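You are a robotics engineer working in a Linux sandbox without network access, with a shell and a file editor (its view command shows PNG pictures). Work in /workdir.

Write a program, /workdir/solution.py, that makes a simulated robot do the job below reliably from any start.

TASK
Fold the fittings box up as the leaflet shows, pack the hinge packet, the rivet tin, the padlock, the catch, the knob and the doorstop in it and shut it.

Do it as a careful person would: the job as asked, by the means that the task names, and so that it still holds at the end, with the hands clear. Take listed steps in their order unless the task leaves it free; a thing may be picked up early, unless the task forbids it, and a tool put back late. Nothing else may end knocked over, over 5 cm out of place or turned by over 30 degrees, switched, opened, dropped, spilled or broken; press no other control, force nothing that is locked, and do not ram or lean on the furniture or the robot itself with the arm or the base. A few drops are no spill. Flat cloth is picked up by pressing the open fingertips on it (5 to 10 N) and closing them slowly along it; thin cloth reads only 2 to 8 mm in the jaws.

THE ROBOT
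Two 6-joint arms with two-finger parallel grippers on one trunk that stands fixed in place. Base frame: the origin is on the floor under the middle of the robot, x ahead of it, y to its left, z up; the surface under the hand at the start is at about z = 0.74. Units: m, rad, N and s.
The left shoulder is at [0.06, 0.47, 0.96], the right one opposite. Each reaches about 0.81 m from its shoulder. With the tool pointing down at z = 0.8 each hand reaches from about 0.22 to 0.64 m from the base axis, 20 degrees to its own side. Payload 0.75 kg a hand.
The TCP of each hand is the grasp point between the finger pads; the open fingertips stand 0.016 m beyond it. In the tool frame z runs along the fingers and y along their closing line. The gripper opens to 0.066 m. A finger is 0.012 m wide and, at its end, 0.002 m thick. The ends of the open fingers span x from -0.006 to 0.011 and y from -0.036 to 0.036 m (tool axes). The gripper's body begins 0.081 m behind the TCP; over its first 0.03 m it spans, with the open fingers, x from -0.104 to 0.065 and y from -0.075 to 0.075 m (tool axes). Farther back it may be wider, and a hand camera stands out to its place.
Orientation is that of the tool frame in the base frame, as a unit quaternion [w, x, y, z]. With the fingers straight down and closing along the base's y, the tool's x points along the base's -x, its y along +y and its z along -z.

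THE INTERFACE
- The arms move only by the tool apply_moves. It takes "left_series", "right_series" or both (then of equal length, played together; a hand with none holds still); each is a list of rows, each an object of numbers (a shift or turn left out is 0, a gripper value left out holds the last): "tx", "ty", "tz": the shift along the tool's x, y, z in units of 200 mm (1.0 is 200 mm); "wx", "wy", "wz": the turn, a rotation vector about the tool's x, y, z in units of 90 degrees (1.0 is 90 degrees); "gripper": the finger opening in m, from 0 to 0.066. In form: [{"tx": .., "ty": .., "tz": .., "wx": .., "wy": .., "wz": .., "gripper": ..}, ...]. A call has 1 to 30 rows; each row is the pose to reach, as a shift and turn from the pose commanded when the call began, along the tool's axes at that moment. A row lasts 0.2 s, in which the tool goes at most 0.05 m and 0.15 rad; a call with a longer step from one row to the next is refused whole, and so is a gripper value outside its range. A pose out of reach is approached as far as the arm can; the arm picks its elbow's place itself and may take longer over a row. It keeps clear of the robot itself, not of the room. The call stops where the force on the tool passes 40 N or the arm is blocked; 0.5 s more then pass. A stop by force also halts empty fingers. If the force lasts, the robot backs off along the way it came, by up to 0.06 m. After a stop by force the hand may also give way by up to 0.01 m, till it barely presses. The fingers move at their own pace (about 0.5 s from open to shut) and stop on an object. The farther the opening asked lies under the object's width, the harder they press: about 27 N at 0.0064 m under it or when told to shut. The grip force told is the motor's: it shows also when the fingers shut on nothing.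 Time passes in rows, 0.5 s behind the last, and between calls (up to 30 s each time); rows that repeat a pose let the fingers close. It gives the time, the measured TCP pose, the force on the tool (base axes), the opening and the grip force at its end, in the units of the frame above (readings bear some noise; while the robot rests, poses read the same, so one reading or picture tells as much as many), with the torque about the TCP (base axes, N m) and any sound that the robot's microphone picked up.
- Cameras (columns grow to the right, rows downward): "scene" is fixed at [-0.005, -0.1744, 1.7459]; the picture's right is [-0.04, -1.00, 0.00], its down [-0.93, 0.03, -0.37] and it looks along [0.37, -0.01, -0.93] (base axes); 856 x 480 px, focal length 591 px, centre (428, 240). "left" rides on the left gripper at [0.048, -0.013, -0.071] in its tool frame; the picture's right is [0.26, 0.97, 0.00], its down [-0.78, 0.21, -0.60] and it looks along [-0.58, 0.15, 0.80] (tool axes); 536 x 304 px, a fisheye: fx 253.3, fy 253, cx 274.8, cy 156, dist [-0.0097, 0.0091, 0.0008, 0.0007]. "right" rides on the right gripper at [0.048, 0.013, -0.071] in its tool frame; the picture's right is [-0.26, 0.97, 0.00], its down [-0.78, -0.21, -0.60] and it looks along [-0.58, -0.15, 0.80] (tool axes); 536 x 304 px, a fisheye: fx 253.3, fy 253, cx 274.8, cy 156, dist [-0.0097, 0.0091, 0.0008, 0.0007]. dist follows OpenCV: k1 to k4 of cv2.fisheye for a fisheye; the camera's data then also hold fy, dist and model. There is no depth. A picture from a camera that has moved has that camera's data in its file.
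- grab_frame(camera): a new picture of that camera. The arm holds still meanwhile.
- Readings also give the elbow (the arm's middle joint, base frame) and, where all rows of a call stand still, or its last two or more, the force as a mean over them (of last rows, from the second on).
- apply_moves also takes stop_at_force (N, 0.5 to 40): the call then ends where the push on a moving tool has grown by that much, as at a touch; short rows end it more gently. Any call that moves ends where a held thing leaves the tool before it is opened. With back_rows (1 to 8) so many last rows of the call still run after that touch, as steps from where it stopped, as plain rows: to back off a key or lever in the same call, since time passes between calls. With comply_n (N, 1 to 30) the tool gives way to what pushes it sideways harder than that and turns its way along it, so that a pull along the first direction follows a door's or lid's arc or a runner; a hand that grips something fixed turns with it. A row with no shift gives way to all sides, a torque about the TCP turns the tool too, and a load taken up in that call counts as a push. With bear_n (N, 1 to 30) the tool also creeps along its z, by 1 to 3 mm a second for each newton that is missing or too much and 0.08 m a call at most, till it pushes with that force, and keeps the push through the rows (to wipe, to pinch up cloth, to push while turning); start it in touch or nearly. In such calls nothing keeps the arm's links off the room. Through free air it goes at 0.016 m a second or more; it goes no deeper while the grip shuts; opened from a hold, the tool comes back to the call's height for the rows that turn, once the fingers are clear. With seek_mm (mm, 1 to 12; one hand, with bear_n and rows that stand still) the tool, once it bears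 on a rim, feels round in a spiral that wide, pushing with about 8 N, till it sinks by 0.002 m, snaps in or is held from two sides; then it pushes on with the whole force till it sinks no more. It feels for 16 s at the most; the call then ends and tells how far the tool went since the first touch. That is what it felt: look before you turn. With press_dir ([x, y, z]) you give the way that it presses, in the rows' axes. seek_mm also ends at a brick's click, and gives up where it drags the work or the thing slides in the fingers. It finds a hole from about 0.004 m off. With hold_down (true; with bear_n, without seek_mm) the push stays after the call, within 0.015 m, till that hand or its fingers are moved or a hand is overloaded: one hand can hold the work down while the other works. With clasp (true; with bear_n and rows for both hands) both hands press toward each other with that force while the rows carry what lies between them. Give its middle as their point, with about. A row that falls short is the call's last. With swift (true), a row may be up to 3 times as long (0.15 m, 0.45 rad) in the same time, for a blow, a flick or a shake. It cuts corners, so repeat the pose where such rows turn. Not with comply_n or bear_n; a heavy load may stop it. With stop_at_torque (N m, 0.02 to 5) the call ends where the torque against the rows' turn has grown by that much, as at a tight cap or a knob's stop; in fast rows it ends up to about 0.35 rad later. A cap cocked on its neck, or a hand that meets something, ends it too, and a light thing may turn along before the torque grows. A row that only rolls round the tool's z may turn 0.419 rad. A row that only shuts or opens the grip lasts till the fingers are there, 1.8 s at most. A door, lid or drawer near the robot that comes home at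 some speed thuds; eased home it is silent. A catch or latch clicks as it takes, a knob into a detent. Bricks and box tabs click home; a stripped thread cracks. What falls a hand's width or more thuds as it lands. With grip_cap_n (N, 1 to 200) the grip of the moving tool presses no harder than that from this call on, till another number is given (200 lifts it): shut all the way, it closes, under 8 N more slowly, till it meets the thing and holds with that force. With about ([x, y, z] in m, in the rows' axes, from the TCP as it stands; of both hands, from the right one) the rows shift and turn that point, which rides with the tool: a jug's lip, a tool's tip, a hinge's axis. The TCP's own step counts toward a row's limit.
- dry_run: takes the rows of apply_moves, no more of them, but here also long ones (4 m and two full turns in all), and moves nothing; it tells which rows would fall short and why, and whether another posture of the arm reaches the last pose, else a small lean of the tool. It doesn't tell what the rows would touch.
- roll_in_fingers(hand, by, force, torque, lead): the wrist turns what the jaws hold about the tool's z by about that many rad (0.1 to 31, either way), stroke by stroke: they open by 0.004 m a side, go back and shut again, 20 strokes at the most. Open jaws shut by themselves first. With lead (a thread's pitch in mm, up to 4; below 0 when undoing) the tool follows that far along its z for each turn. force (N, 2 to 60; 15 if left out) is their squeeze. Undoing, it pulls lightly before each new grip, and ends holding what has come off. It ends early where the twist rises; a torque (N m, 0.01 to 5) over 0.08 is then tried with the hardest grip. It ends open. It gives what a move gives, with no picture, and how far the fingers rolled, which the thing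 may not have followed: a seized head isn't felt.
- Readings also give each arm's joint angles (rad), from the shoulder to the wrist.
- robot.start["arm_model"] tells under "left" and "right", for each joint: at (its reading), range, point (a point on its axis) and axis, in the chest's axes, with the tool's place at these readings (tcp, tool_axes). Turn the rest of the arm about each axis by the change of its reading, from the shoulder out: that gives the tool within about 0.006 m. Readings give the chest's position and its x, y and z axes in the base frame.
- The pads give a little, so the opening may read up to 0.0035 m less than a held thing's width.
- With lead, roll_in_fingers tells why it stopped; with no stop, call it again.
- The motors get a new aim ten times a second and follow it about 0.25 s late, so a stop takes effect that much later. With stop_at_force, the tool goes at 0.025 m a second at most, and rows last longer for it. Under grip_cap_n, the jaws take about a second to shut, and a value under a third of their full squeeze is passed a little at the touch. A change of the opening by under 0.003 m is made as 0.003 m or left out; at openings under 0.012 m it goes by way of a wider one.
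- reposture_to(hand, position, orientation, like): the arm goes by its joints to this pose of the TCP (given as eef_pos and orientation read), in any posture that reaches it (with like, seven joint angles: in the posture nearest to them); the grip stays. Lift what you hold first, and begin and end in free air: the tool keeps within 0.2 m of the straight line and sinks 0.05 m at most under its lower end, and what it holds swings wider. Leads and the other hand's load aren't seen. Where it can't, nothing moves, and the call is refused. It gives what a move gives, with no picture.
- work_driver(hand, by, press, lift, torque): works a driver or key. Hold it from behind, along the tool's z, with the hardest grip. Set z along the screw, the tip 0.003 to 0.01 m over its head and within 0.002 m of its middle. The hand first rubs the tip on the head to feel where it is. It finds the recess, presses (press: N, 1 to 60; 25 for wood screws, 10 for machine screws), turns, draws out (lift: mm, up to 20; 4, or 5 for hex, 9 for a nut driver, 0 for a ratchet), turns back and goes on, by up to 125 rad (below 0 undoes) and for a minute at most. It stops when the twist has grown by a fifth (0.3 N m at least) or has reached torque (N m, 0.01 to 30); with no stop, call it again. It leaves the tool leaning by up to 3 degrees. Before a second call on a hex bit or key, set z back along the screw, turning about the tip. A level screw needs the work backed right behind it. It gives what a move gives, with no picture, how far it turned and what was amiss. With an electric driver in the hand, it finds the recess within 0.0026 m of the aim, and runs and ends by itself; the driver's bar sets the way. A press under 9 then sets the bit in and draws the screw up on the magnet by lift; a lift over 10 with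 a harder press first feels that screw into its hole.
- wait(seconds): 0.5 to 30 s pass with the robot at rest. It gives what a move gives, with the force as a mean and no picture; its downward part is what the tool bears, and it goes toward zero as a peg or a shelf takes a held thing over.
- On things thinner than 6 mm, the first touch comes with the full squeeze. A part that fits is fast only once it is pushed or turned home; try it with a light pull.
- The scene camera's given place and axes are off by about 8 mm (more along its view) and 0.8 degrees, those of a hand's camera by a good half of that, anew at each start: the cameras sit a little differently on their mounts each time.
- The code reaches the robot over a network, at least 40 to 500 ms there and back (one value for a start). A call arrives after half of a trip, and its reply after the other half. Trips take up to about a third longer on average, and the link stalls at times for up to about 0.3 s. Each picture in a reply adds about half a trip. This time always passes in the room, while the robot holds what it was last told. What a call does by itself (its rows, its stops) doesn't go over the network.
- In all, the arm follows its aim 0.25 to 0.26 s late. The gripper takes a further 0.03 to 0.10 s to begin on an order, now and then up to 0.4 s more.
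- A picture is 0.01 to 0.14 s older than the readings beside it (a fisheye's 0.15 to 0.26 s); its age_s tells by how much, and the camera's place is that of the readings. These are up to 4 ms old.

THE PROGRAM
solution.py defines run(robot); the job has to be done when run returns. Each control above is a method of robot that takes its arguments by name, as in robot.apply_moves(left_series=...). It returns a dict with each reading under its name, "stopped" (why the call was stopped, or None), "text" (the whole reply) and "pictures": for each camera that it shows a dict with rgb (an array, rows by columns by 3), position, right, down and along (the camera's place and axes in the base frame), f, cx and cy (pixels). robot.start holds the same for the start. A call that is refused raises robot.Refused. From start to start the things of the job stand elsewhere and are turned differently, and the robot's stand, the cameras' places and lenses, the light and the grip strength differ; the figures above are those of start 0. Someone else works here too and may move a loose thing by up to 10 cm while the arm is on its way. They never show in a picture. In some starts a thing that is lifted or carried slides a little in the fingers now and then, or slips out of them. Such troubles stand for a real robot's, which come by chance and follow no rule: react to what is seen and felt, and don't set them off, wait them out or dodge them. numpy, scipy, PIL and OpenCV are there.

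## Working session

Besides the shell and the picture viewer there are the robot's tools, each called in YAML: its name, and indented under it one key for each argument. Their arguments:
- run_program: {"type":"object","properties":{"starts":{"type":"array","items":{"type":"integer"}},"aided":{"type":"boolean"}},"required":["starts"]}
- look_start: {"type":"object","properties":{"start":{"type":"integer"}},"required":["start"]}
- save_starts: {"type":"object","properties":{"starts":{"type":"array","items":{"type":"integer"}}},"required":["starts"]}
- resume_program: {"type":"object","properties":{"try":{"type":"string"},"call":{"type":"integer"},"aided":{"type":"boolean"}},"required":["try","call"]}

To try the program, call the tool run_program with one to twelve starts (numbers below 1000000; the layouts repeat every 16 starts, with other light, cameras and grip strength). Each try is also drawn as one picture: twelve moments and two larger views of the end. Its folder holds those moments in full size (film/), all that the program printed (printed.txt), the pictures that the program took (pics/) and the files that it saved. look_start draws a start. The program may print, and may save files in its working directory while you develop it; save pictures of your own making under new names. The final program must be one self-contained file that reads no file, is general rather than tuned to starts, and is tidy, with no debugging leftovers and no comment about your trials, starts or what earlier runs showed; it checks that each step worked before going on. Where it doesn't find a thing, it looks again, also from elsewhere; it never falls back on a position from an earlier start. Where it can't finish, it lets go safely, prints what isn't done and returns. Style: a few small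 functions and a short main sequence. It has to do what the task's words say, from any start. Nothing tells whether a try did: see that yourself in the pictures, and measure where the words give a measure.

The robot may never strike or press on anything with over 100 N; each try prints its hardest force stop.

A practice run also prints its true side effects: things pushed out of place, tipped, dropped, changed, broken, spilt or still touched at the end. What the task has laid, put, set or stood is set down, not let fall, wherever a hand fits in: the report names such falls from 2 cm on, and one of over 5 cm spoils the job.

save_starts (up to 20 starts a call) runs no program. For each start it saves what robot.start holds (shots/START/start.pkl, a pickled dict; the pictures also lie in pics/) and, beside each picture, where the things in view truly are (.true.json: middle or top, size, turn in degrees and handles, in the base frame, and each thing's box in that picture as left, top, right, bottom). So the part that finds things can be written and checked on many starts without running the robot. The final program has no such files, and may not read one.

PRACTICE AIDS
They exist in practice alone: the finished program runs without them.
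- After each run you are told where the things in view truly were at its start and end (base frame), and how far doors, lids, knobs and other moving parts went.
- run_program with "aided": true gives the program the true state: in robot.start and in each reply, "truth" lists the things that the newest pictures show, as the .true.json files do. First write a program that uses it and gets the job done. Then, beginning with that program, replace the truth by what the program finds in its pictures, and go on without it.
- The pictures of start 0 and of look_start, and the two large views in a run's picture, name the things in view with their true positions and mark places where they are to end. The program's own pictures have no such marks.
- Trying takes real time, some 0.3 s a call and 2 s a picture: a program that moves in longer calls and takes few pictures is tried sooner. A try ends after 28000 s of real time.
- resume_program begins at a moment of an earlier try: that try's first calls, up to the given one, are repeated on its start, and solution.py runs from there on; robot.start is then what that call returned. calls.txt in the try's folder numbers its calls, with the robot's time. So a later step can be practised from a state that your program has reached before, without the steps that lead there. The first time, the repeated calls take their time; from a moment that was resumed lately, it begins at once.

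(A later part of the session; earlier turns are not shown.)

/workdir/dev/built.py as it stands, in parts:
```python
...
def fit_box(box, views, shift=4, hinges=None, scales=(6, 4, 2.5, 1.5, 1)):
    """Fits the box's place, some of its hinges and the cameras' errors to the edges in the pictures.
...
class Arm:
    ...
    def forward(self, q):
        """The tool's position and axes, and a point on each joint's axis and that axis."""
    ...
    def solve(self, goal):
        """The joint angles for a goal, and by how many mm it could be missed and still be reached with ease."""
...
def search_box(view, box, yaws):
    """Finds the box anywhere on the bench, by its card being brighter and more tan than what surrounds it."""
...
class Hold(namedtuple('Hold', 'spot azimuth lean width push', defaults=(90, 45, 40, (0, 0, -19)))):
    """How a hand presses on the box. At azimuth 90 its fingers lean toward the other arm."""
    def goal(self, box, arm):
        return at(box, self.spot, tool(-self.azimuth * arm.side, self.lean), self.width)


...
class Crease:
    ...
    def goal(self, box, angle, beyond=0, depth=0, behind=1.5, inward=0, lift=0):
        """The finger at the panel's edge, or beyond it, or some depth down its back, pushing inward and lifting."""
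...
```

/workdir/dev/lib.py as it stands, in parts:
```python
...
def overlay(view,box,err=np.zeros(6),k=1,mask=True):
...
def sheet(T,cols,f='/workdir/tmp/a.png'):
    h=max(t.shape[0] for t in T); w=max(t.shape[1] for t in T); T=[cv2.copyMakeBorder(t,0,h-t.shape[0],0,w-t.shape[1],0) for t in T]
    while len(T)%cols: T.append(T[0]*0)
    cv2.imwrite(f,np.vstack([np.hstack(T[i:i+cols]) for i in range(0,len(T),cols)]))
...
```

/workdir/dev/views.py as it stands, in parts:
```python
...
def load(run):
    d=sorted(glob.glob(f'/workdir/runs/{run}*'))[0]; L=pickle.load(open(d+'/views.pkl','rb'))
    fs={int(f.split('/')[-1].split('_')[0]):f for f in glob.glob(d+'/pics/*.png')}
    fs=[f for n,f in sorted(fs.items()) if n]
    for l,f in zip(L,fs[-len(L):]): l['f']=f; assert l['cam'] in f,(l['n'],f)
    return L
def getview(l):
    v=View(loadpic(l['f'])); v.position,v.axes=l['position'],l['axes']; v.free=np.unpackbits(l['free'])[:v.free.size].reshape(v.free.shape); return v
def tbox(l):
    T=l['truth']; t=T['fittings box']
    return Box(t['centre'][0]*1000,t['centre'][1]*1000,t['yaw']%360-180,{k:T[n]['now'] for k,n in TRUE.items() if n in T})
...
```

```bash
cd /workdir && for s in 0 1 2 3 6 8 13; do echo "## $s"; grep "state pried\|state 0 " runs/080_start$s/log.txt | sed -E 's/ (T|I|ffe|nfe|fbe|nbe)=-?[0-9]+//g; s/ +/ /g' | cut -c1-150; done
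```

```text
## 0
210 t406 state 0 [422 73 -1] l[116 15 5]e[-1 4 -1]w66F34 r[ 2 -2 7]e[-1 0 0]w42F25
214 t413 state pried [422 74 0] fs=13 l[ 70 -14 29]e[-39 -22 -5]w66F19 r[ 1 -3 6]e[-2 0 0]w41F25
236 t448 state 0 [419 71 0] fs=80 l[-113 8 5]e[-1 -1 0]w66F27 r[-1 -3 6]e[-7 -3 0]w38F22
240 t454 state pried [422 69 0] fs=80 ns=8 l[-69 27 36]e[39 16 4]w66F6 r[-3 -2 6]e[-5 -5 0]w38F23
310 t579 state 0 [394 44 0] fs=76 ns=82 l[ 4 149 10]e[ 0 1 -1]w66F18 r[ 0 -53 6]e[-1 -1 0]w66F23
314 t585 state pried [394 44 0] fs=76 ns=82 l[ -3 113 75]e[ -7 -19 8]w66F7 r[ 0 -53 6]e[-1 -1 0]w66F24
323 t594 state 0 [394 44 0] fs=76 ns=82 l[ 2 147 10]e[-2 0 -1]w66F15 r[ 0 -53 6]e[-1 -1 0]w66F26
327 t600 state pried [394 43 0] fs=76 ns=82 l[ -5 112 72]e[ -9 -21 4]w66F8 r[ 0 -53 6]e[-1 -1 0]w66F22
337 t609 state 0 [394 43 0] fs=76 ns=82 l[ 1 147 10]e[-4 0 -1]w66F15 r[ 0 -53 6]e[-1 -2 0]w66F25
341 t616 state pried [395 42 -1] fs=76 ns=82 l[ -7 111 72]e[ -8 -22 5]w66F7 r[ 1 -52 6]e[ 0 -2 0]w66F25
352 t626 state 0 [395 42 -1] fs=76 ns=82 l[ 1 154 9]e[-2 6 -2]w66F18 r[ 1 -52 6]e[ 0 -2 0]w66F25
356 t632 state pried [395 42 -1] fs=76 ns=82 l[ -4 115 75]e[ -7 -17 7]w66F7 r[ 1 -53 6]e[ 0 -2 0]w66F26
367 t643 state 0 [395 42 -1] fs=76 ns=82 l[ 2 151 10]e[-1 3 -1]w66F25 r[ 1 -53 6]e[ 0 -2 0]w66F24
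371 t649 state pried [395 41 -1] F=29 fs=76 ns=82 l[ 0 120 71]e[ -3 -13 3]w66F8 r[ 1 -52 6]e[ 0 -3 0]w66F26
448 t778 state 0 [410 89 0] l[ -28 -183 7]e[0 2 1]w41F24 r[ 105 -203 6]e[-1 -3 0]w66F24
452 t784 state pried [412 88 -1] fw=36 l[ -28 -183 7]e[-1 1 0]w41F23 r[ 97 -203 32]e[-4 -7 2]w66F27
482 t830 state 0 [409 92 -1] fw=98 l[ 28 -185 6]e[-7 2 0]w38F27 r[-100 -204 5]e[-2 -2 0]w66F26
486 t836 state pried [410 93 -1] fw=98 nw=28 l[ 27 -185 6]e[-7 4 0]w38F27 r[ -95 -204 25]e[-2 0 -3]w66F17
517 t880 state 0 [413 92 -1] fw=98 nw=98 l[ 1 -169 7]e[0 0 1]w40F24 r[ 3 -274 5]e[-2 1 0]w66F29
521 t886 state pried [410 95 0] P=26 fw=98 nw=98 l[ 3 -169 7]e[1 2 0]w40F24 r[ 6 -271 24]e[ 3 1 -4]w66F19
576 t983 state 0 [408 97 0] P=8 fw=98 nw=98 l[ 1 -168 6]e[-1 0 0]w40F27 r[ 4 -273 5]e[-3 2 1]w66F28
580 t989 state pried [407 98 1] P=75 fw=98 nw=98 l[ -1 -168 6]e[-1 1 0]w40F27 r[ -10 -241 32]e[-13 29 4]w66F11
## 1
146 t316 state 0 [417 79 0] l[118 5 8]e[-1 3 2]w66F33 r[ 8 -9 6]e[ 2 -3 0]w41F23
150 t322 state pried [416 80 1] fs=34 l[110 4 37]e[-3 5 2]w66F29 r[ 8 -9 6]e[ 1 -2 0]w41F24
173 t360 state 0 [412 78 1] fs=80 l[-112 4 5]e[-4 -1 0]w66F37 r[ 7 -9 6]e[-4 -3 -1]w38F23
177 t366 state pried [415 76 2] fs=80 ns=38 l[-101 5 36]e[ 3 -4 4]w66F16 r[ 6 -9 6]e[-2 -5 -1]w38F26
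245 t493 state 0 [390 48 1] fs=75 ns=81 l[ 8 148 11]e[-1 6 0]w66F33 r[ 3 -59 5]e[-1 -2 -1]w65F24
249 t499 state pried [390 48 1] fs=75 ns=81 l[ 1 109 71]e[ -8 -17 4]w66F8 r[ 3 -59 5]e[-1 -2 -1]w65F29
258 t509 state 0 [390 48 1] fs=75 ns=81 l[ 9 146 11]e[0 4 0]w66F29 r[ 3 -59 5]e[-1 -2 -1]w65F25
262 t515 state pried [390 48 1] fs=75 ns=81 l[ 1 108 72]e[ -7 -18 4]w66F8 r[ 3 -59 5]e[-1 -2 -1]w65F25
272 t525 state 0 [390 47 1] fs=75 ns=81 l[ 10 147 11]e[1 4 1]w66F24 r[ 3 -59 5]e[-1 -2 -1]w65F25
276 t531 state pried [391 47 1] F=26 fs=75 ns=81 l[ 6 116 71]e[ -1 -11 4]w66F9 r[ 2 -59 6]e[-1 -2 -1]w66F25
358 t673 state 0 [408 96 0] l[ -26 -188 6]e[1 0 0]w41F26 r[ 105 -210 6]e[-2 -3 0]w66F30
362 t680 state pried [408 96 0] fw=41 l[ -27 -188 6]e[1 0 0]w41F25 r[ 95 -210 35]e[-6 -4 6]w66F24
395 t729 state 0 [406 100 -1] fw=98 l[ 35 -187 6]e[-2 6 0]w38F27 r[-101 -209 5]e[-6 -1 0]w66F39
399 t736 state pried [408 102 -1] fw=98 nw=30 l[ 34 -187 6]e[-1 8 0]w38F23 r[ -93 -208 26]e[-2 1 -2]w66F17
428 t782 state 0 [410 101 -1] fw=98 nw=98 l[ 4 -175 6]e[1 1 0]w40F24 r[ 5 -279 5]e[-1 1 0]w66F27
432 t788 state pried [408 102 0] P=32 fw=98 nw=98 l[ 4 -174 6]e[1 3 0]w40F23 r[ 4 -273 27]e[ 1 3 -1]w66F18
## 2
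169 t356 state 0 [409 73 0] l[116 15 7]e[-2 7 1]w66F34 r[2 0 7]e[-1 0 1]w42F30
173 t362 state pried [409 74 0] fs=38 l[106 14 39]e[-4 7 5]w66F27 r[ 1 -2 7]e[-2 0 1]w41F27
195 t399 state 0 [407 71 1] fs=82 l[-113 12 5]e[ 0 -1 0]w66F24 r[ 0 -1 6]e[-5 -2 0]w39F25
199 t406 state pried [408 70 1] fs=82 ns=30 l[-107 11 30]e[ 0 -3 -3]w66F17 r[ 0 -1 6]e[-4 -4 0]w39F28
269 t536 state 0 [396 45 0] fs=75 ns=83 l[ 7 153 11]e[1 3 0]w66F9 r[ 2 -53 6]e[ 2 -1 0]w66F24
273 t542 state pried [396 45 0] fs=75 ns=83 l[ -2 116 71]e[ -8 -18 4]w66F7 r[ 2 -53 6]e[ 2 -1 0]w66F24
284 t553 state 0 [396 45 0] fs=75 ns=83 l[ 6 156 11]e[0 7 0]w66F28 r[ 2 -53 6]e[ 2 -1 0]w66F24
288 t559 state pried [396 45 0] fs=75 ns=83 l[ -3 116 75]e[ -9 -18 7]w66F7 r[ 2 -53 6]e[ 2 -1 0]w66F24
299 t570 state 0 [396 45 0] fs=75 ns=83 l[ 5 154 11]e[0 5 0]w66F28 r[ 2 -53 6]e[ 2 -1 0]w66F26
303 t577 state pried [396 45 0] F=26 fs=75 ns=83 l[ 4 122 71]e[ -1 -11 4]w66F9 r[ 2 -53 6]e[ 2 -1 0]w66F27
399 t739 state 0 [404 92 -1] l[ -29 -181 6]e[-1 2 0]w41F23 r[ 103 -201 7]e[-2 -3 1]w66F23
403 t746 state pried [405 92 -1] fw=39 l[ -30 -181 6]e[-2 2 0]w41F26 r[ 93 -202 35]e[-5 -4 6]w66F24
437 t797 state 0 [403 94 -2] fw=99 l[ 32 -182 6]e[-3 3 -1]w38F23 r[ -99 -203 5]e[-2 0 0]w66F33
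441 t804 state pried [405 96 -2] fw=99 nw=36 l[ 33 -181 6]e[-1 6 -1]w39F27 r[ -91 -203 31]e[2 2 2]w66F16
517 t942 state 0 [403 97 -2] fw=99 nw=98 l[ 0 -167 6]e[-1 0 0]w40F22 r[ 6 -273 6]e[2 1 1]w66F28
521 t948 state pried [401 99 -1] P=35 fw=99 nw=98 l[ 0 -167 6]e[ 0 2 -1]w40F25 r[ 6 -267 30]e[4 3 2]w66F18
## 3
147 t302 state 0 [418 72 0] l[111 10 8]e[-3 1 2]w66F29 r[-5 1 6]e[-2 1 0]w41F30
151 t308 state pried [418 73 0] fs=35 l[102 10 37]e[-5 3 3]w66F25 r[-6 0 6]e[-3 1 0]w41F25
175 t345 state 0 [415 70 0] fs=80 l[-118 10 7]e[-3 -3 2]w66F32 r[-6 2 6]e[-6 0 0]w38F25
179 t351 state pried [416 68 0] fs=80 ns=27 l[-113 10 30]e[-3 -4 -2]w66F17 r[-6 2 6]e[-5 -2 0]w38F23
270 t512 state 0 [391 38 0] fs=74 ns=83 l[ 2 153 12]e[0 4 1]w66F25 r[ -3 -51 6]e[1 0 0]w66F22
274 t518 state pried [391 38 0] fs=74 ns=83 l[ -6 117 72]e[ -7 -17 4]w66F8 r[ -3 -51 6]e[ 1 -1 0]w66F24
283 t526 state 0 [391 38 0] fs=74 ns=83 l[ 2 151 12]e[2 2 1]w66F23 r[ -3 -51 6]e[ 1 -1 0]w66F23
287 t532 state pried [391 37 0] F=26 fs=74 ns=83 l[ 1 124 72]e[ 0 -11 4]w66F8 r[ -3 -51 6]e[ 1 -1 0]w66F23
371 t669 state 0 [400 86 1] l[ -33 -184 9]e[0 0 2]w41F27 r[ 98 -203 5]e[-2 -4 -1]w66F25
375 t675 state pried [401 85 1] fw=61 l[ -35 -183 9]e[-1 0 3]w41F28 r[ 72 -199 27]e[-20 0 -3]w66F12
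404 t718 state 0 [399 88 0] fw=98 l[ 28 -183 8]e[-3 4 2]w38F25 r[-107 -202 5]e[-3 -1 0]w66F31
408 t724 state pried [400 89 0] fw=98 nw=28 l[ 29 -183 9]e[-1 5 2]w38F26 r[-102 -201 25]e[-3 1 -3]w66F17
436 t765 state 0 [402 86 0] fw=98 nw=98 l[ -1 -168 9]e[ 0 -1 3]w40F21 r[ 1 -271 5]e[0 2 0]w66F27
440 t771 state pried [400 88 1] P=32 fw=98 nw=98 l[ -1 -168 9]e[1 1 3]w40F26 r[ 1 -266 27]e[4 4 0]w66F17
## 6
187 t403 state 0 [423 71 -1] l[107 12 6]e[-1 3 0]w66F33 r[-7 0 5]e[-1 -1 -1]w42F28
191 t410 state pried [423 72 -1] fs=13 l[ 64 -13 33]e[-37 -22 -1]w66F13 r[-8 -1 6]e[-2 0 -1]w41F24
213 t446 state 0 [420 70 -1] fs=80 l[-121 13 5]e[0 2 0]w66F28 r[-9 0 5]e[-6 -2 -1]w38F25
217 t452 state pried [423 68 -1] fs=80 ns=4 l[-79 29 36]e[38 15 3]w66F7 r[-10 0 5]e[-4 -4 -1]w39F27
228 t463 state 0 [422 67 -1] fs=80 ns=4 l[-121 14 6]e[1 4 1]w66F28 r[-11 0 5]e[-6 -5 -1]w38F24
232 t469 state pried [424 66 -1] fs=80 ns=69 l[-87 22 38]e[29 10 6]w66F7 r[-11 0 5]e[-3 -6 -1]w39F27
299 t590 state 0 [401 42 0] fs=76 ns=84 l[ -3 151 11]e[1 2 0]w66F21 r[ -5 -52 5]e[ 1 -1 -1]w66F23
303 t597 state pried [402 41 0] fs=76 ns=84 l[-11 116 73]e[ -6 -19 5]w66F8 r[ -6 -51 5]e[ 1 -1 -1]w66F23
313 t606 state 0 [402 41 0] fs=76 ns=84 l[ -5 151 11]e[-1 1 0]w66F21 r[ -6 -52 5]e[ 1 -2 -1]w66F21
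317 t612 state pried [403 40 -1] fs=76 ns=84 l[-15 115 72]e[ -7 -20 5]w66F7 r[ -6 -51 5]e[ 1 -2 -1]w66F25
327 t622 state 0 [403 40 -1] fs=76 ns=84 l[ -6 150 11]e[-1 0 0]w66F13 r[ -6 -51 6]e[ 1 -2 -1]w66F25
331 t628 state pried [403 39 -1] fs=76 ns=84 l[-13 113 75]e[ -9 -22 7]w66F7 r[ -6 -50 5]e[ 1 -2 -1]w66F25
342 t638 state 0 [403 39 -1] fs=76 ns=84 l[ -3 152 11]e[1 2 0]w66F16 r[ -6 -51 5]e[ 1 -2 -1]w66F23
346 t645 state pried [403 39 -1] fs=76 ns=84 l[-10 116 74]e[ -6 -19 7]w66F8 r[ -6 -51 5]e[ 1 -3 -1]w66F24
355 t654 state 0 [403 39 -1] fs=76 ns=84 l[ -3 150 11]e[0 1 0]w66F19 r[ -6 -51 5]e[ 1 -3 -1]w66F26
359 t660 state pried [404 39 -1] F=32 fs=76 ns=84 l[ -7 119 70]e[ -3 -15 3]w66F8 r[ -7 -51 5]e[ 1 -3 -1]w66F23
435 t788 state 0 [410 89 0] l[ -34 -182 6]e[1 0 0]w41F23 r[ 97 -200 5]e[-1 -2 -1]w66F31
439 t794 state pried [412 88 0] fw=61 l[ -37 -182 7]e[ 1 -1 0]w41F23 r[ 70 -194 26]e[-20 3 -4]w66F13
468 t839 state 0 [409 92 -1] fw=98 l[ 24 -183 6]e[-3 3 -1]w38F25 r[-107 -204 4]e[-2 -2 -1]w66F33
472 t845 state pried [410 94 -1] fw=98 nw=31 l[ 24 -184 6]e[-2 5 0]w38F28 r[-100 -204 27]e[-1 0 -2]w66F17
591 t1064 state 0 [403 97 -1] fw=98 nw=98 l[ -4 -165 6]e[3 3 0]w40F21 r[ -2 -271 4]e[1 1 0]w66F27
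595 t1070 state pried [401 99 0] P=33 fw=98 nw=98 l[ -4 -166 6]e[4 4 0]w40F23 r[ -2 -265 28]e[4 3 0]w66F17
## 8
163 t344 state 0 [402 78 0] l[115 8 7]e[-1 4 1]w66F24 r[-2 -2 6]e[-1 1 0]w41F25
167 t350 state pried [402 78 0] fs=11 l[ 69 -15 31]e[-39 -19 -3]w66F5 r[-2 -2 6]e[-2 1 0]w41F24
190 t388 state 0 [399 75 0] fs=82 l[-113 10 5]e[ 1 -1 0]w66F23 r[-3 -2 5]e[-6 -2 -1]w38F22
194 t395 state pried [400 74 0] fs=82 ns=4 l[-70 24 38]e[37 13 5]w66F7 r[-4 -2 6]e[-6 -3 -1]w39F25
236 t474 state 0 [394 72 1] fs=82 ns=4 l[-112 11 5]e[1 0 0]w66F24 r[-2 -3 5]e[-3 -2 -1]w38F23
240 t480 state pried [395 71 0] fs=82 ns=65 l[-83 16 37]e[25 5 4]w66F6 r[-2 -3 6]e[-3 -3 -1]w39F25
306 t604 state 0 [391 43 1] fs=76 ns=83 l[ 8 151 11]e[0 5 0]w66F26 r[ -3 -55 6]e[-1 -1 0]w66F25
310 t611 state pried [392 42 0] fs=76 ns=83 l[ -2 114 73]e[ -7 -18 5]w66F8 r[ -2 -54 6]e[-1 -1 0]w66F24
320 t621 state 0 [392 42 0] fs=76 ns=83 l[ 6 151 11]e[1 4 0]w66F26 r[ -2 -54 6]e[ 0 -1 0]w66F24
324 t627 state pried [392 42 0] F=28 fs=76 ns=83 l[ 3 120 72]e[ -2 -11 4]w66F8 r[ -2 -54 6]e[ 0 -2 0]w66F26
399 t757 state 0 [392 92 2] l[ -32 -186 6]e[1 1 0]w41F25 r[ 98 -207 7]e[-2 -4 0]w66F23
403 t764 state pried [393 91 1] fw=58 l[ -30 -185 6]e[0 0 0]w40F24 r[ 77 -201 28]e[-19 -1 -2]w66F13
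434 t811 state 0 [391 95 0] fw=98 l[ 27 -186 6]e[-5 2 0]w39F24 r[-102 -205 5]e[-2 0 0]w66F28
438 t817 state pried [392 96 0] fw=98 nw=31 l[ 27 -186 6]e[-4 4 0]w39F24 r[ -96 -204 27]e[-2 2 -1]w66F17
468 t863 state 0 [394 94 0] fw=98 nw=98 l[ -1 -169 6]e[0 1 0]w40F22 r[ 5 -275 5]e[1 0 0]w66F29
472 t869 state pried [392 97 1] P=37 fw=98 nw=98 l[ -2 -170 6]e[0 3 0]w40F24 r[ 5 -268 32]e[4 5 4]w66F16
## 13
174 t351 state 0 [419 66 -2] l[110 19 6]e[-2 3 0]w66F26 r[-6 4 6]e[-2 -1 0]w41F25
178 t357 state pried [419 66 -2] fs=38 l[100 20 39]e[-5 4 5]w66F28 r[-6 4 6]e[-2 -1 0]w41F27
294 t587 state 0 [415 68 0] fs=82 l[-118 18 6]e[-2 1 1]w66F27 r[-6 6 6]e[-3 -2 0]w38F27
```

```bash
cd /workdir && for s in 0 1 2 3 6 8; do echo "## $s"; sed -n '/step 4/,/step 5/p' runs/080_start$s/log.txt | grep "state 20\|look . pry.*F=\|state bent\|look lr" | sed -E 's/ (fs|ns|ffe|nfe|fbe|nbe)=-?[0-9\/-]+//g; s/ +/ /g' | cut -c1-150; done; grep -n "def pry" -A32 dev/job.py | head -80
```

```text
## 0
312 t582 state 20 [394 44 0] l[ -1 121 55]e[ -5 -21 8]w66F7 r[ 0 -53 6]e[-1 -1 0]w66F24
317 t587 look l pry 0.49 [393 43 0] [-1.1 -1.4 0.1] F=1/0
325 t597 state 20 [394 43 0] l[ -3 121 54]e[ -7 -21 7]w66F8 r[ 1 -53 6]e[-1 -1 0]w66F23
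330 t602 look l pry 0.48 [393 42 0] [-0.7 -0.9 -0.2] F=1/-0
339 t613 state 20 [395 42 -1] l[ -5 119 56]e[ -7 -23 8]w66F8 r[ 1 -52 6]e[ 0 -2 0]w66F25
344 t617 look l pry 0.49 [394 41 -1] [-0.7 -0.8 0.3] F=1/-0
354 t629 state 20 [395 42 -1] l[ -4 123 56]e[ -7 -19 8]w66F8 r[ 1 -53 6]e[ 0 -2 0]w66F25
359 t634 look l pry 0.50 [394 41 -1] [-1.1 -0.8 0.3] F=2/1
369 t646 state 20 [395 41 -1] F=13 T=12 I=11 l[ 3 137 49]e[ 0 -6 1]w66F11 r[ 1 -52 6]e[ 0 -3 0]w66F28
374 t650 look l pry 0.51 [394 41 -1] [-1. 0.3 0. ] F=10/9
379 t666 state bent [395 41 -1] F=91 T=8 I=6 l[ 5 32 106]e[ 2 -4 -1]w66F11 r[ 1 -52 6]e[ 0 -3 0]w66F26
384 t669 look lr bend 0.38 [396 41 -1] [ 0.9 0.3 -0.4] F=53/51
389 t686 state bent [396 41 -1] F=21 T=83 I=10 l[ 5 122 22]e[0 0 0]w8F10 r[ 0 -52 6]e[ 0 -3 0]w66F26
394 t690 look lr prefold_wall 0.33 [397 41 -1] [ 0.7 0.3 -0.2] F=35/34 T=49/47 I=-1/1
## 1
247 t496 state 20 [390 48 1] l[ 4 118 52]e[ -5 -17 4]w66F8 r[ 3 -60 5]e[-1 -2 -1]w65F24
252 t501 look l pry 0.45 [392 41 1] [ 2.4 -7.1 -0. ] F=1/-0
260 t512 state 20 [390 47 1] l[ 2 118 54]e[ -6 -19 6]w66F8 r[ 3 -58 5]e[-1 -2 -1]w65F23
265 t517 look l pry 0.45 [393 40 1] [ 2.6 -7.5 -0. ] F=1/0
274 t528 state 20 [391 47 1] F=10 T=14 I=13 l[ 9 132 52]e[ 1 -4 4]w66F11 r[ 3 -59 5]e[-1 -2 -1]w66F25
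279 t533 look l pry 0.45 [393 41 1] [ 1.7 -6.1 -0.3] F=8/7
286 t551 state bent [391 47 1] F=91 T=9 I=6 l[ 7 27 106]e[ 1 -2 -1]w66F8 r[ 3 -59 6]e[-1 -2 -1]w66F26
291 t555 look lr bend 0.34 [394 40 1] [ 3.4 -6.8 -0.3] F=53/51
296 t573 state bent [391 47 1] F=19 T=86 I=10 l[ 8 116 21]e[ 0 1 -2]w8F8 r[ 3 -59 6]e[-1 -2 -1]w66F25
301 t577 look lr prefold_wall 0.28 [394 40 1] [ 3.3 -7. -0.2] F=35/34 T=49/49 I=-1/1
## 2
271 t539 state 20 [396 45 0] l[ -1 123 53]e[ -7 -21 6]w66F7 r[ 2 -53 6]e[ 2 -1 0]w66F28
276 t544 look l pry 0.45 [396 45 0] [ 0.1 -0.1 0.1] F=1/0
286 t556 state 20 [396 45 0] l[ -1 125 56]e[ -7 -18 8]w66F8 r[ 2 -53 6]e[ 2 -1 0]w66F24
291 t561 look l pry 0.46 [396 45 0] [ 0.2 -0.2 0.1] F=2/1
301 t574 state 20 [396 45 0] F=12 T=13 I=12 l[ 6 137 51]e[ 0 -7 4]w66F11 r[ 2 -53 6]e[ 2 -1 0]w66F25
306 t579 look l pry 0.46 [396 45 0] [ 0.3 0. -0.1] F=8/7
310 t594 state bent [396 45 0] F=91 T=7 I=6 l[ 5 34 107]e[ 0 -2 0]w66F8 r[ 2 -53 6]e[ 2 -1 0]w66F27
315 t597 look lr bend 0.39 [397 45 0] [ 0.7 -0.1 -0.5] F=52/51
319 t614 state bent [397 45 0] F=22 T=82 I=10 l[ 6 121 23]e[ 1 -1 1]w8F11 r[ 1 -53 6]e[ 3 -1 0]w66F27
324 t619 look lr prefold_wall 0.31 [397 45 0] [-0.3 -0.5 -0.3] F=36/35 T=48/47 I=-2/2
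## 3
257 t491 look lr drag 0.50 [388 39 0] [-3.4 1.1 0.1]
272 t515 state 20 [391 38 0] l[ -4 125 54]e[ -5 -18 6]w66F7 r[ -3 -51 6]e[ 1 -1 0]w66F22
277 t520 look l pry 0.48 [386 39 0] [-5.3 1.3 0.2] F=2/1
285 t530 state 20 [391 37 0] F=12 T=12 I=12 l[ 3 138 51]e[ 2 -6 4]w66F10 r[ -3 -51 6]e[ 1 -1 0]w66F23
290 t534 look l pry 0.48 [386 39 0] [-4.7 1.6 -0.2] F=7/7
294 t548 state bent [391 37 0] F=91 T=7 I=6 l[ 1 36 107]e[ 1 -1 0]w66F8 r[ -4 -51 6]e[ 0 -2 0]w66F22
299 t552 look lr bend 0.35 [388 38 0] [-3.3 1.2 -0.3] F=52/51
304 t569 state bent [391 37 0] F=17 T=86 I=11 l[ 2 124 21]e[ 0 2 -1]w8F5 r[ -4 -51 6]e[ 0 -2 0]w66F23
309 t573 look lr prefold_wall 0.31 [388 38 0] [-3. 0.9 0. ] F=34/32 T=50/49 I=-3/1
## 6
301 t594 state 20 [402 41 0] l[-10 124 54]e[ -6 -20 6]w66F8 r[ -6 -51 5]e[ 1 -1 -1]w66F24
306 t598 look l pry 0.54 [393 42 0] [-8.5 0.9 0.4] F=0/-0
315 t609 state 20 [403 40 -1] l[-14 124 54]e[ -7 -21 7]w66F7 r[ -6 -51 5]e[ 1 -2 -1]w66F23
320 t614 look l pry 0.55 [394 41 0] [-8.9 0.9 0.8] F=0/0
329 t625 state 20 [403 39 -1] l[-13 121 56]e[ -8 -23 8]w66F7 r[ -6 -51 5]e[ 1 -2 -1]w66F24
334 t630 look l pry 0.54 [395 40 -1] [-8.2 1.1 0.4] F=0/0
344 t642 state 20 [403 39 -1] l[ -8 124 55]e[ -5 -20 7]w66F8 r[ -6 -51 5]e[ 1 -3 -1]w66F23
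349 t646 look l pry 0.54 [395 40 -1] [-8.4 1. 0.3] F=1/-0
357 t657 state 20 [404 39 -1] F=14 T=12 I=11 l[ -2 137 52]e[ 3 -6 4]w66F9 r[ -7 -51 5]e[ 1 -3 -1]w66F24
362 t661 look l pry 0.56 [395 40 -1] [-9.2 0.9 -0. ] F=11/11
366 t675 state bent [404 38 -1] F=91 T=8 I=6 l[ -4 36 105]e[ 1 -2 -2]w66F9 r[ -7 -51 5]e[ 2 -3 -1]w66F23
371 t679 look lr bend 0.38 [397 39 -1] [-7.4 1.4 -0.1] F=52/51
376 t696 state bent [404 38 -1] F=22 T=84 I=10 l[ -3 122 23]e[ 0 -1 0]w8F11 r[ -7 -51 5]e[ 1 -4 -1]w66F23
381 t701 look lr prefold_wall 0.31 [397 39 -1] [-6.6 0.7 -0. ] F=35/34 T=50/49 I=-3/2
## 8
308 t608 state 20 [392 42 0] l[ -1 123 54]e[ -5 -18 6]w66F7 r[ -2 -54 6]e[-1 -1 0]w66F27
313 t613 look l pry 0.45 [390 40 0] [-1.7 -1.9 -0.4] F=1/0
322 t624 state 20 [392 42 0] F=14 T=12 I=11 l[ 5 134 51]e[ 0 -6 4]w66F10 r[ -2 -55 6]e[ 0 -2 0]w66F24
327 t629 look l pry 0.45 [390 40 -1] [-1.7 -2. -0.5] F=9/8
331 t643 state bent [392 42 0] F=91 T=7 I=6 l[ 3 32 107]e[ 0 -2 0]w66F9 r[ -2 -55 6]e[ 0 -2 0]w66F24
336 t647 look lr bend 0.36 [392 39 -1] [-0.4 -2.5 -0.6] F=52/51
341 t665 state bent [392 42 0] F=21 T=83 I=10 l[ 5 119 23]e[0 0 1]w8F12 r[ -2 -55 6]e[ 0 -2 0]w66F25
346 t669 look lr prefold_wall 0.30 [391 39 -1] [-0.7 -2.7 -0.5] F=36/35 T=48/48 I=-2/2
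61:def pry(b,H,h,g,f=10,top=40):
62-    o=OTHER[h]; B=b.frame[1]
63-    def counter(f): return g[:3]+(g[3]+B@H.e*0.5*f,)
64-    th=b.ang[H.name]; a=H.at(b,0,dr=5); over(b,**{h:a}); b.move({h:[raised(a,0.003)]}); b.settle([h]); see(b,h)
65-    b.move({h:[H.at(b,0,dr=4,t=-3,n=3)]},step=0.002)
66-    b.move({h:[H.at(b,0,f=f,t=-2)],o:[counter(f)]},step=0.002); st(b,'in',H.name)
67-    T=(top/2,top); b.move({h:[H.at(b,th,f=f,t=spring(H.L,th,H.r)+f/5,n=1) for th in T],o:[counter(f*np.cos(np.radians(th))) for th in T]},step=0.03,hold=5); st(b,'pried',H.name)
68-    b.move({h:[H.at(b,top),H.at(b,top,dr=15)],o:[g]}); see(b,h); st(b,'set',H.name)
69-def bend(b,H,h,end,dwell=6,d=14,show=()):
70-    th=b.ang[H.name]; b.move({h:[H.at(b,max(th,30),dr=15),H.at(b,th,dr=6,d=d)]},step=0.015); b.settle([h],tol=0.002)
71-    T=np.linspace(th,end,int((end-th)/10)+2)
72-    b.move({h:[H.at(b,t,f=150/H.r*ramp(t,80,40),t=spring(H.L,t,H.r-d),d=d) for t in T]},step=0.015); st(b,'bent',H.name,*show); b.settle([h],tol=0.002); b.wait(dwell); st(b,'bent',H.name,*show)
73-    b.arm[h].bias=np.zeros(6); b.move({h:[H.at(b,t,d=d) for t in np.linspace(end,0.6*end-15,8)]}); rise(b,h,z=0.79+H.r/1000); see(b,h); st(b,'rest',H.name,*show)
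74-def crease(b,H,h,g,end,f=10,**kw):
75-    for i in range(4):
76-        if b.ang[H.name]<9: pry(b,H,h,g,f)
77-    bend(b,H,h,end,**kw)
78-def roll_over(b):
79-    H=Hinge('front',(0,74.1),(0,1),105.9,195,0,10); names=('front','top','inner','near_fear','far_fear')
80-    def at(f,rho,r=38,shut=False,back=0):
81-        top=min(rho,90); p,n=on(b,'inner',0,131.9+r,-1.5-back,front=f,top=top,inner=rho-top); phi=20*ramp(rho,160,110); p[2]=max(p[2],20)
82-        w=(77+33/np.tan(np.radians(f))-p[1])/np.cos(np.radians(phi))/1000 if shut else OPEN
83-        return G(b,p,H.R(phi),min(w,OPEN),-H.side,n*2)
84-    f,rho=b.ang['front'],b.ang['top']+b.ang['inner']
85-    g=at(f,rho,40,back=20); b.movej({'left':raised(g,0.05)}); b.move({'left':[g]})
86-    b.move({'left':[at(f+(70-f)*t,rho+(85-rho)*t,40) for t in np.linspace(0,1,5)]},step=0.015); st(b,85,*names)
87-    b.move({'left':[at(72,100),at(75,112)]},step=0.01); st(b,112,*names)
88-    b.move({'left':[at(75,112,shut=True),at(82,112,shut=True),at(90,112,shut=True)]},step=0.005); st(b,112,*names)
89-    b.move({'left':[at(90,t,shut=True) for t in(120,135,150)]},step=0.01); b.pic('right'); st(b,150,*names)
90-    b.move({'left':[G(b,(0,76,10),H.R(0),0.034,H.side)]},step=0.005); st(b,'low',*names)
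91-    b.move({'left':[G(b,(0,76,10),H.R(0),w,H.side) for w in(0.030,0.026,0.022,0.018,0.014,0.010)]+[G(b,(0,71,10),H.R(0),0)]},hold=5); st(b,'shut',*names); print(b.L.width)
92-    b.move({'left':[G(b,(0,71,10),H.R(0),0.016)]},hold=2); b.move({'left':[G(b,(0,71,26),H.R(0),0.016)]},step=0.006)
93-    b.move({'left':[G(b,(0,71,26),H.R(0),0)]},hold=5); st(b,'shut',*names); print(b.L.width)
```

```bash
cd /workdir/dev && cat lib.py | head -20; cat > fr2.py <<'E'
from lib import *
st=pickle.load(open(glob.glob('/workdir/shots/0/start.pkl')[0],'rb'))
L,R=Arm('left',st),Arm('right',st)
def fr(arm,goal):
    q,ease=arm.solve(goal); p,ax,pts,turns=arm.forward(q)
    J=np.vstack([np.cross(turns,p-pts).T,turns.T])
    W=np.linalg.solve(J.T,np.diag(FRICTION*STIFFNESS))[:3]
    S=np.array(list(product((1,-1),repeat=6)))
    C=np.cross(turns,p+ax@TIP-pts); K=np.linalg.inv(C.T@(C/STIFFNESS[:,None]))
    return f"ease {ease:.0f} q2 {q[1]:.2f} q3 {q[2]:.2f} worst {norm(S@W.T,axis=1).max():.0f} j2 {W[:,1].round()} j3 {W[:,2].round()} 1/Czz {1/(C[:,2]**2/STIFFNESS).sum():.1f} Kzz {K[2,2]:.1f}"
b=Box(421,-152,-30)
for az in (60,90,120):
  for lean in(15,30,45): print(az,lean,fr(R,Hold((0,-200,3),az,lean,50).goal(b,R)))
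b=Box(410,75,0)
print('hold',fr(R,ON_BASE.goal(b,R)))
for c in SIDES: print(c.name,fr(L,c.goal(b,0)))
b=Box(395,40,0); print('front',fr(L,FRONT.goal(b,0)),'\nhold',fr(R,BEHIND_BASE.goal(b,R)))
b=Box(405,95,0)
for c in (*WINGS,FLAP): print(c.name,fr(R,c.goal(b,0)))
print('hold',fr(L,BY_LID_HINGE.goal(b,L)))
E
python3 fr2.py; grep -n "force " ../runs/080_start*/log.txt | grep -v stopped | cut -c1-120 | head -40
```

```text
import glob,json,pickle,sys,time
def dbg(*a,**k): LAST.update(k)
LAST={}
exec(''.join(open(f).read() for f in sorted(glob.glob('/workdir/src/[a-z]_*.py'))))
np.set_printoptions(suppress=True,linewidth=200,precision=2)
TRUE={'front':'front wall','top':'wall top','inner':'inner wall','back':'back wall','lid':'lid','flap':'lid flap','far side':'left side','near side':'right side','far front ear':'left front ear','near front ear':'right front ear','far back ear':'left back ear','near back ear':'right back ear','far wing':'left lid wing','near wing':'right lid wing'}
def loadpic(f):
    d=json.load(open(f[:-3]+'json')); d['rgb']=cv2.imread(f)[...,::-1].copy(); return d
def overlay(view,box,err=np.zeros(6),k=1,mask=True):
    im=np.clip(255*(view.rgb[...,::-1]/255)**0.8,0,255).astype(np.uint8)
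    if mask: im[view.free==0,0]=140
    im=cv2.resize(im,None,fx=k,fy=k,interpolation=cv2.INTER_CUBIC)
    if box is not None:
        ids,pl,out=box.edges(view.position+err[:3]); px=view.pixels(box.carry(BORDER_PANEL[ids],pl),err)
        for p,o in zip(px,out):
            if abs(p).max()<2000: cv2.circle(im,tuple(((p+0.5)*k-0.5).round().astype(int).tolist()),1 if k>1 else 0,[(0,255,0),(0,0,255),(255,255,0)][o],-1)
    return cv2.rotate(im,cv2.ROTATE_180) if view.fisheye is not None else im
def sheet(T,cols,f='/workdir/tmp/a.png'):
    h=max(t.shape[0] for t in T); w=max(t.shape[1] for t in T); T=[cv2.copyMakeBorder(t,0,h-t.shape[0],0,w-t.shape[1],0) for t in T]
    while len(T)%cols: T.append(T[0]*0)
60 15 ease -9 q2 0.27 q3 2.49 worst 19 j2 [  5.   3. -13.] j3 [-6. -3.  0.] 1/Czz 1.7 Kzz 4.3
60 30 ease -211 q2 0.29 q3 2.67 worst 21 j2 [  3.   1. -17.] j3 [-6. -3.  1.] 1/Czz 1.3 Kzz 5.2
60 45 ease -213 q2 0.47 q3 2.80 worst 24 j2 [ -2.  -1. -20.] j3 [-6. -3.  2.] 1/Czz 0.9 Kzz 3.2
90 15 ease 28 q2 0.28 q3 2.46 worst 19 j2 [  5.   2. -13.] j3 [-7. -3.  0.] 1/Czz 2.0 Kzz 4.0
90 30 ease 73 q2 0.31 q3 2.60 worst 20 j2 [  3.   1. -15.] j3 [-7. -2.  1.] 1/Czz 1.4 Kzz 4.4
90 45 ease -34 q2 0.46 q3 2.68 worst 21 j2 [  0.   0. -17.] j3 [-7. -1.  2.] 1/Czz 1.0 Kzz 2.9
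120 15 ease 82 q2 0.32 q3 2.38 worst 18 j2 [  5.   2. -12.] j3 [-7. -3.  0.] 1/Czz 2.0 Kzz 3.2
120 30 ease 125 q2 0.37 q3 2.43 worst 18 j2 [  4.   1. -13.] j3 [-7. -1.  1.] 1/Czz 1.5 Kzz 2.8
120 45 ease 56 q2 0.50 q3 2.43 worst 18 j2 [  3.  -0. -13.] j3 [-7.  0.  2.] 1/Czz 1.1 Kzz 1.8
hold ease 64 q2 0.98 q3 1.22 worst 26 j2 [ 7.  7. -7.] j3 [ -9. -10.   1.] 1/Czz 0.4 Kzz 0.9
far side ease 41 q2 1.04 q3 0.96 worst 33 j2 [12. -7. -6.] j3 [-15.   9.   1.] 1/Czz 0.4 Kzz 0.7
near side ease 94 q2 0.55 q3 1.89 worst 18 j2 [ 4. -6. -8.] j3 [-5.  8.  0.] 1/Czz 0.8 Kzz 1.7
front ease 74 q2 0.50 q3 1.99 worst 18 j2 [ 5. -4. -9.] j3 [-7.  5.  0.] 1/Czz 0.9 Kzz 1.8 
hold ease 119 q2 0.79 q3 1.62 worst 20 j2 [ 5.  5. -8.] j3 [-7. -7.  1.] 1/Czz 0.5 Kzz 1.1
far wing ease 66 q2 0.95 q3 1.15 worst 27 j2 [10.  5. -7.] j3 [-13.  -7.   1.] 1/Czz 0.4 Kzz 0.8
near wing ease 85 q2 0.52 q3 1.95 worst 18 j2 [ 4.  6. -8.] j3 [-5. -7.  0.] 1/Czz 0.9 Kzz 1.8
flap ease 124 q2 0.58 q3 1.82 worst 18 j2 [ 6.  5. -8.] j3 [-7. -6.  0.] 1/Czz 0.9 Kzz 1.5
hold ease 68 q2 0.96 q3 1.25 worst 25 j2 [ 6. -7. -7.] j3 [-9. 10.  1.] 1/Czz 0.4 Kzz 0.9
../runs/080_start0/log.txt:52:   force 210 left [ 32. -12.   2.] pry
../runs/080_start1/log.txt:48:   force 173 left [-22.  14.  26.] pry
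../runs/080_start1/log.txt:113:   force 395 right [-25. -16.  25.] pry
../runs/080_start2/log.txt:47:   force 169 left [ 32. -12.  -0.] pry
../runs/080_start2/log.txt:126:   force 437 right [-24. -16.  17.] pry
../runs/080_start3/log.txt:141:   force 501 right [ -3. -13.  31.] fold_ear
../runs/080_start6/log.txt:58:   force 187 left [ 31. -12.   1.] pry
../runs/080_start6/log.txt:74:   force 234 right [ -9. -13.  31.] pry
../runs/080_start6/log.txt:76:   force 236 right [ -8. -12.  31.] travel
../runs/080_start6/log.txt:77:   force 237 right [ -8. -12.  31.] bend
../runs/080_start6/log.txt:146:   force 468 right [-23. -14.  20.] pry
../runs/080_start6/log.txt:261:   force 943 left [-9. 19. 27.] travel
../runs/080_start6/log.txt:262:   force 944 left [-11.  21.  28.] settle
```

```bash
cd /workdir/dev && cat > s14.py <<'E'
from views import *
L=load('080_start14'); l=L[0]; v=getview(l); t=tbox(l); print(t.place)
f=search_box(v,Box(0,0),range(-180,180,4)); print(f.box.place,f.share,f.score)
g=fit_box(f.box,[v],6); print(g.box.place,g.share,g.score)
h=fit_box(t,[v],6); print(h.box.place,h.share,h.score)
sheet([overlay(v,f.box,k=2)],1)
E
python3 s14.py
```

```text
[395. 195.  -4.]
[405.97 193.38  -3.51] 0.6227739320882024 267.50184091331323
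[426.49 192.41  -3.24] 0.11949222049203718 -182.35267231077714
[405.1  194.27  -3.51] 0.6225475570403991 268.7061670212231
```

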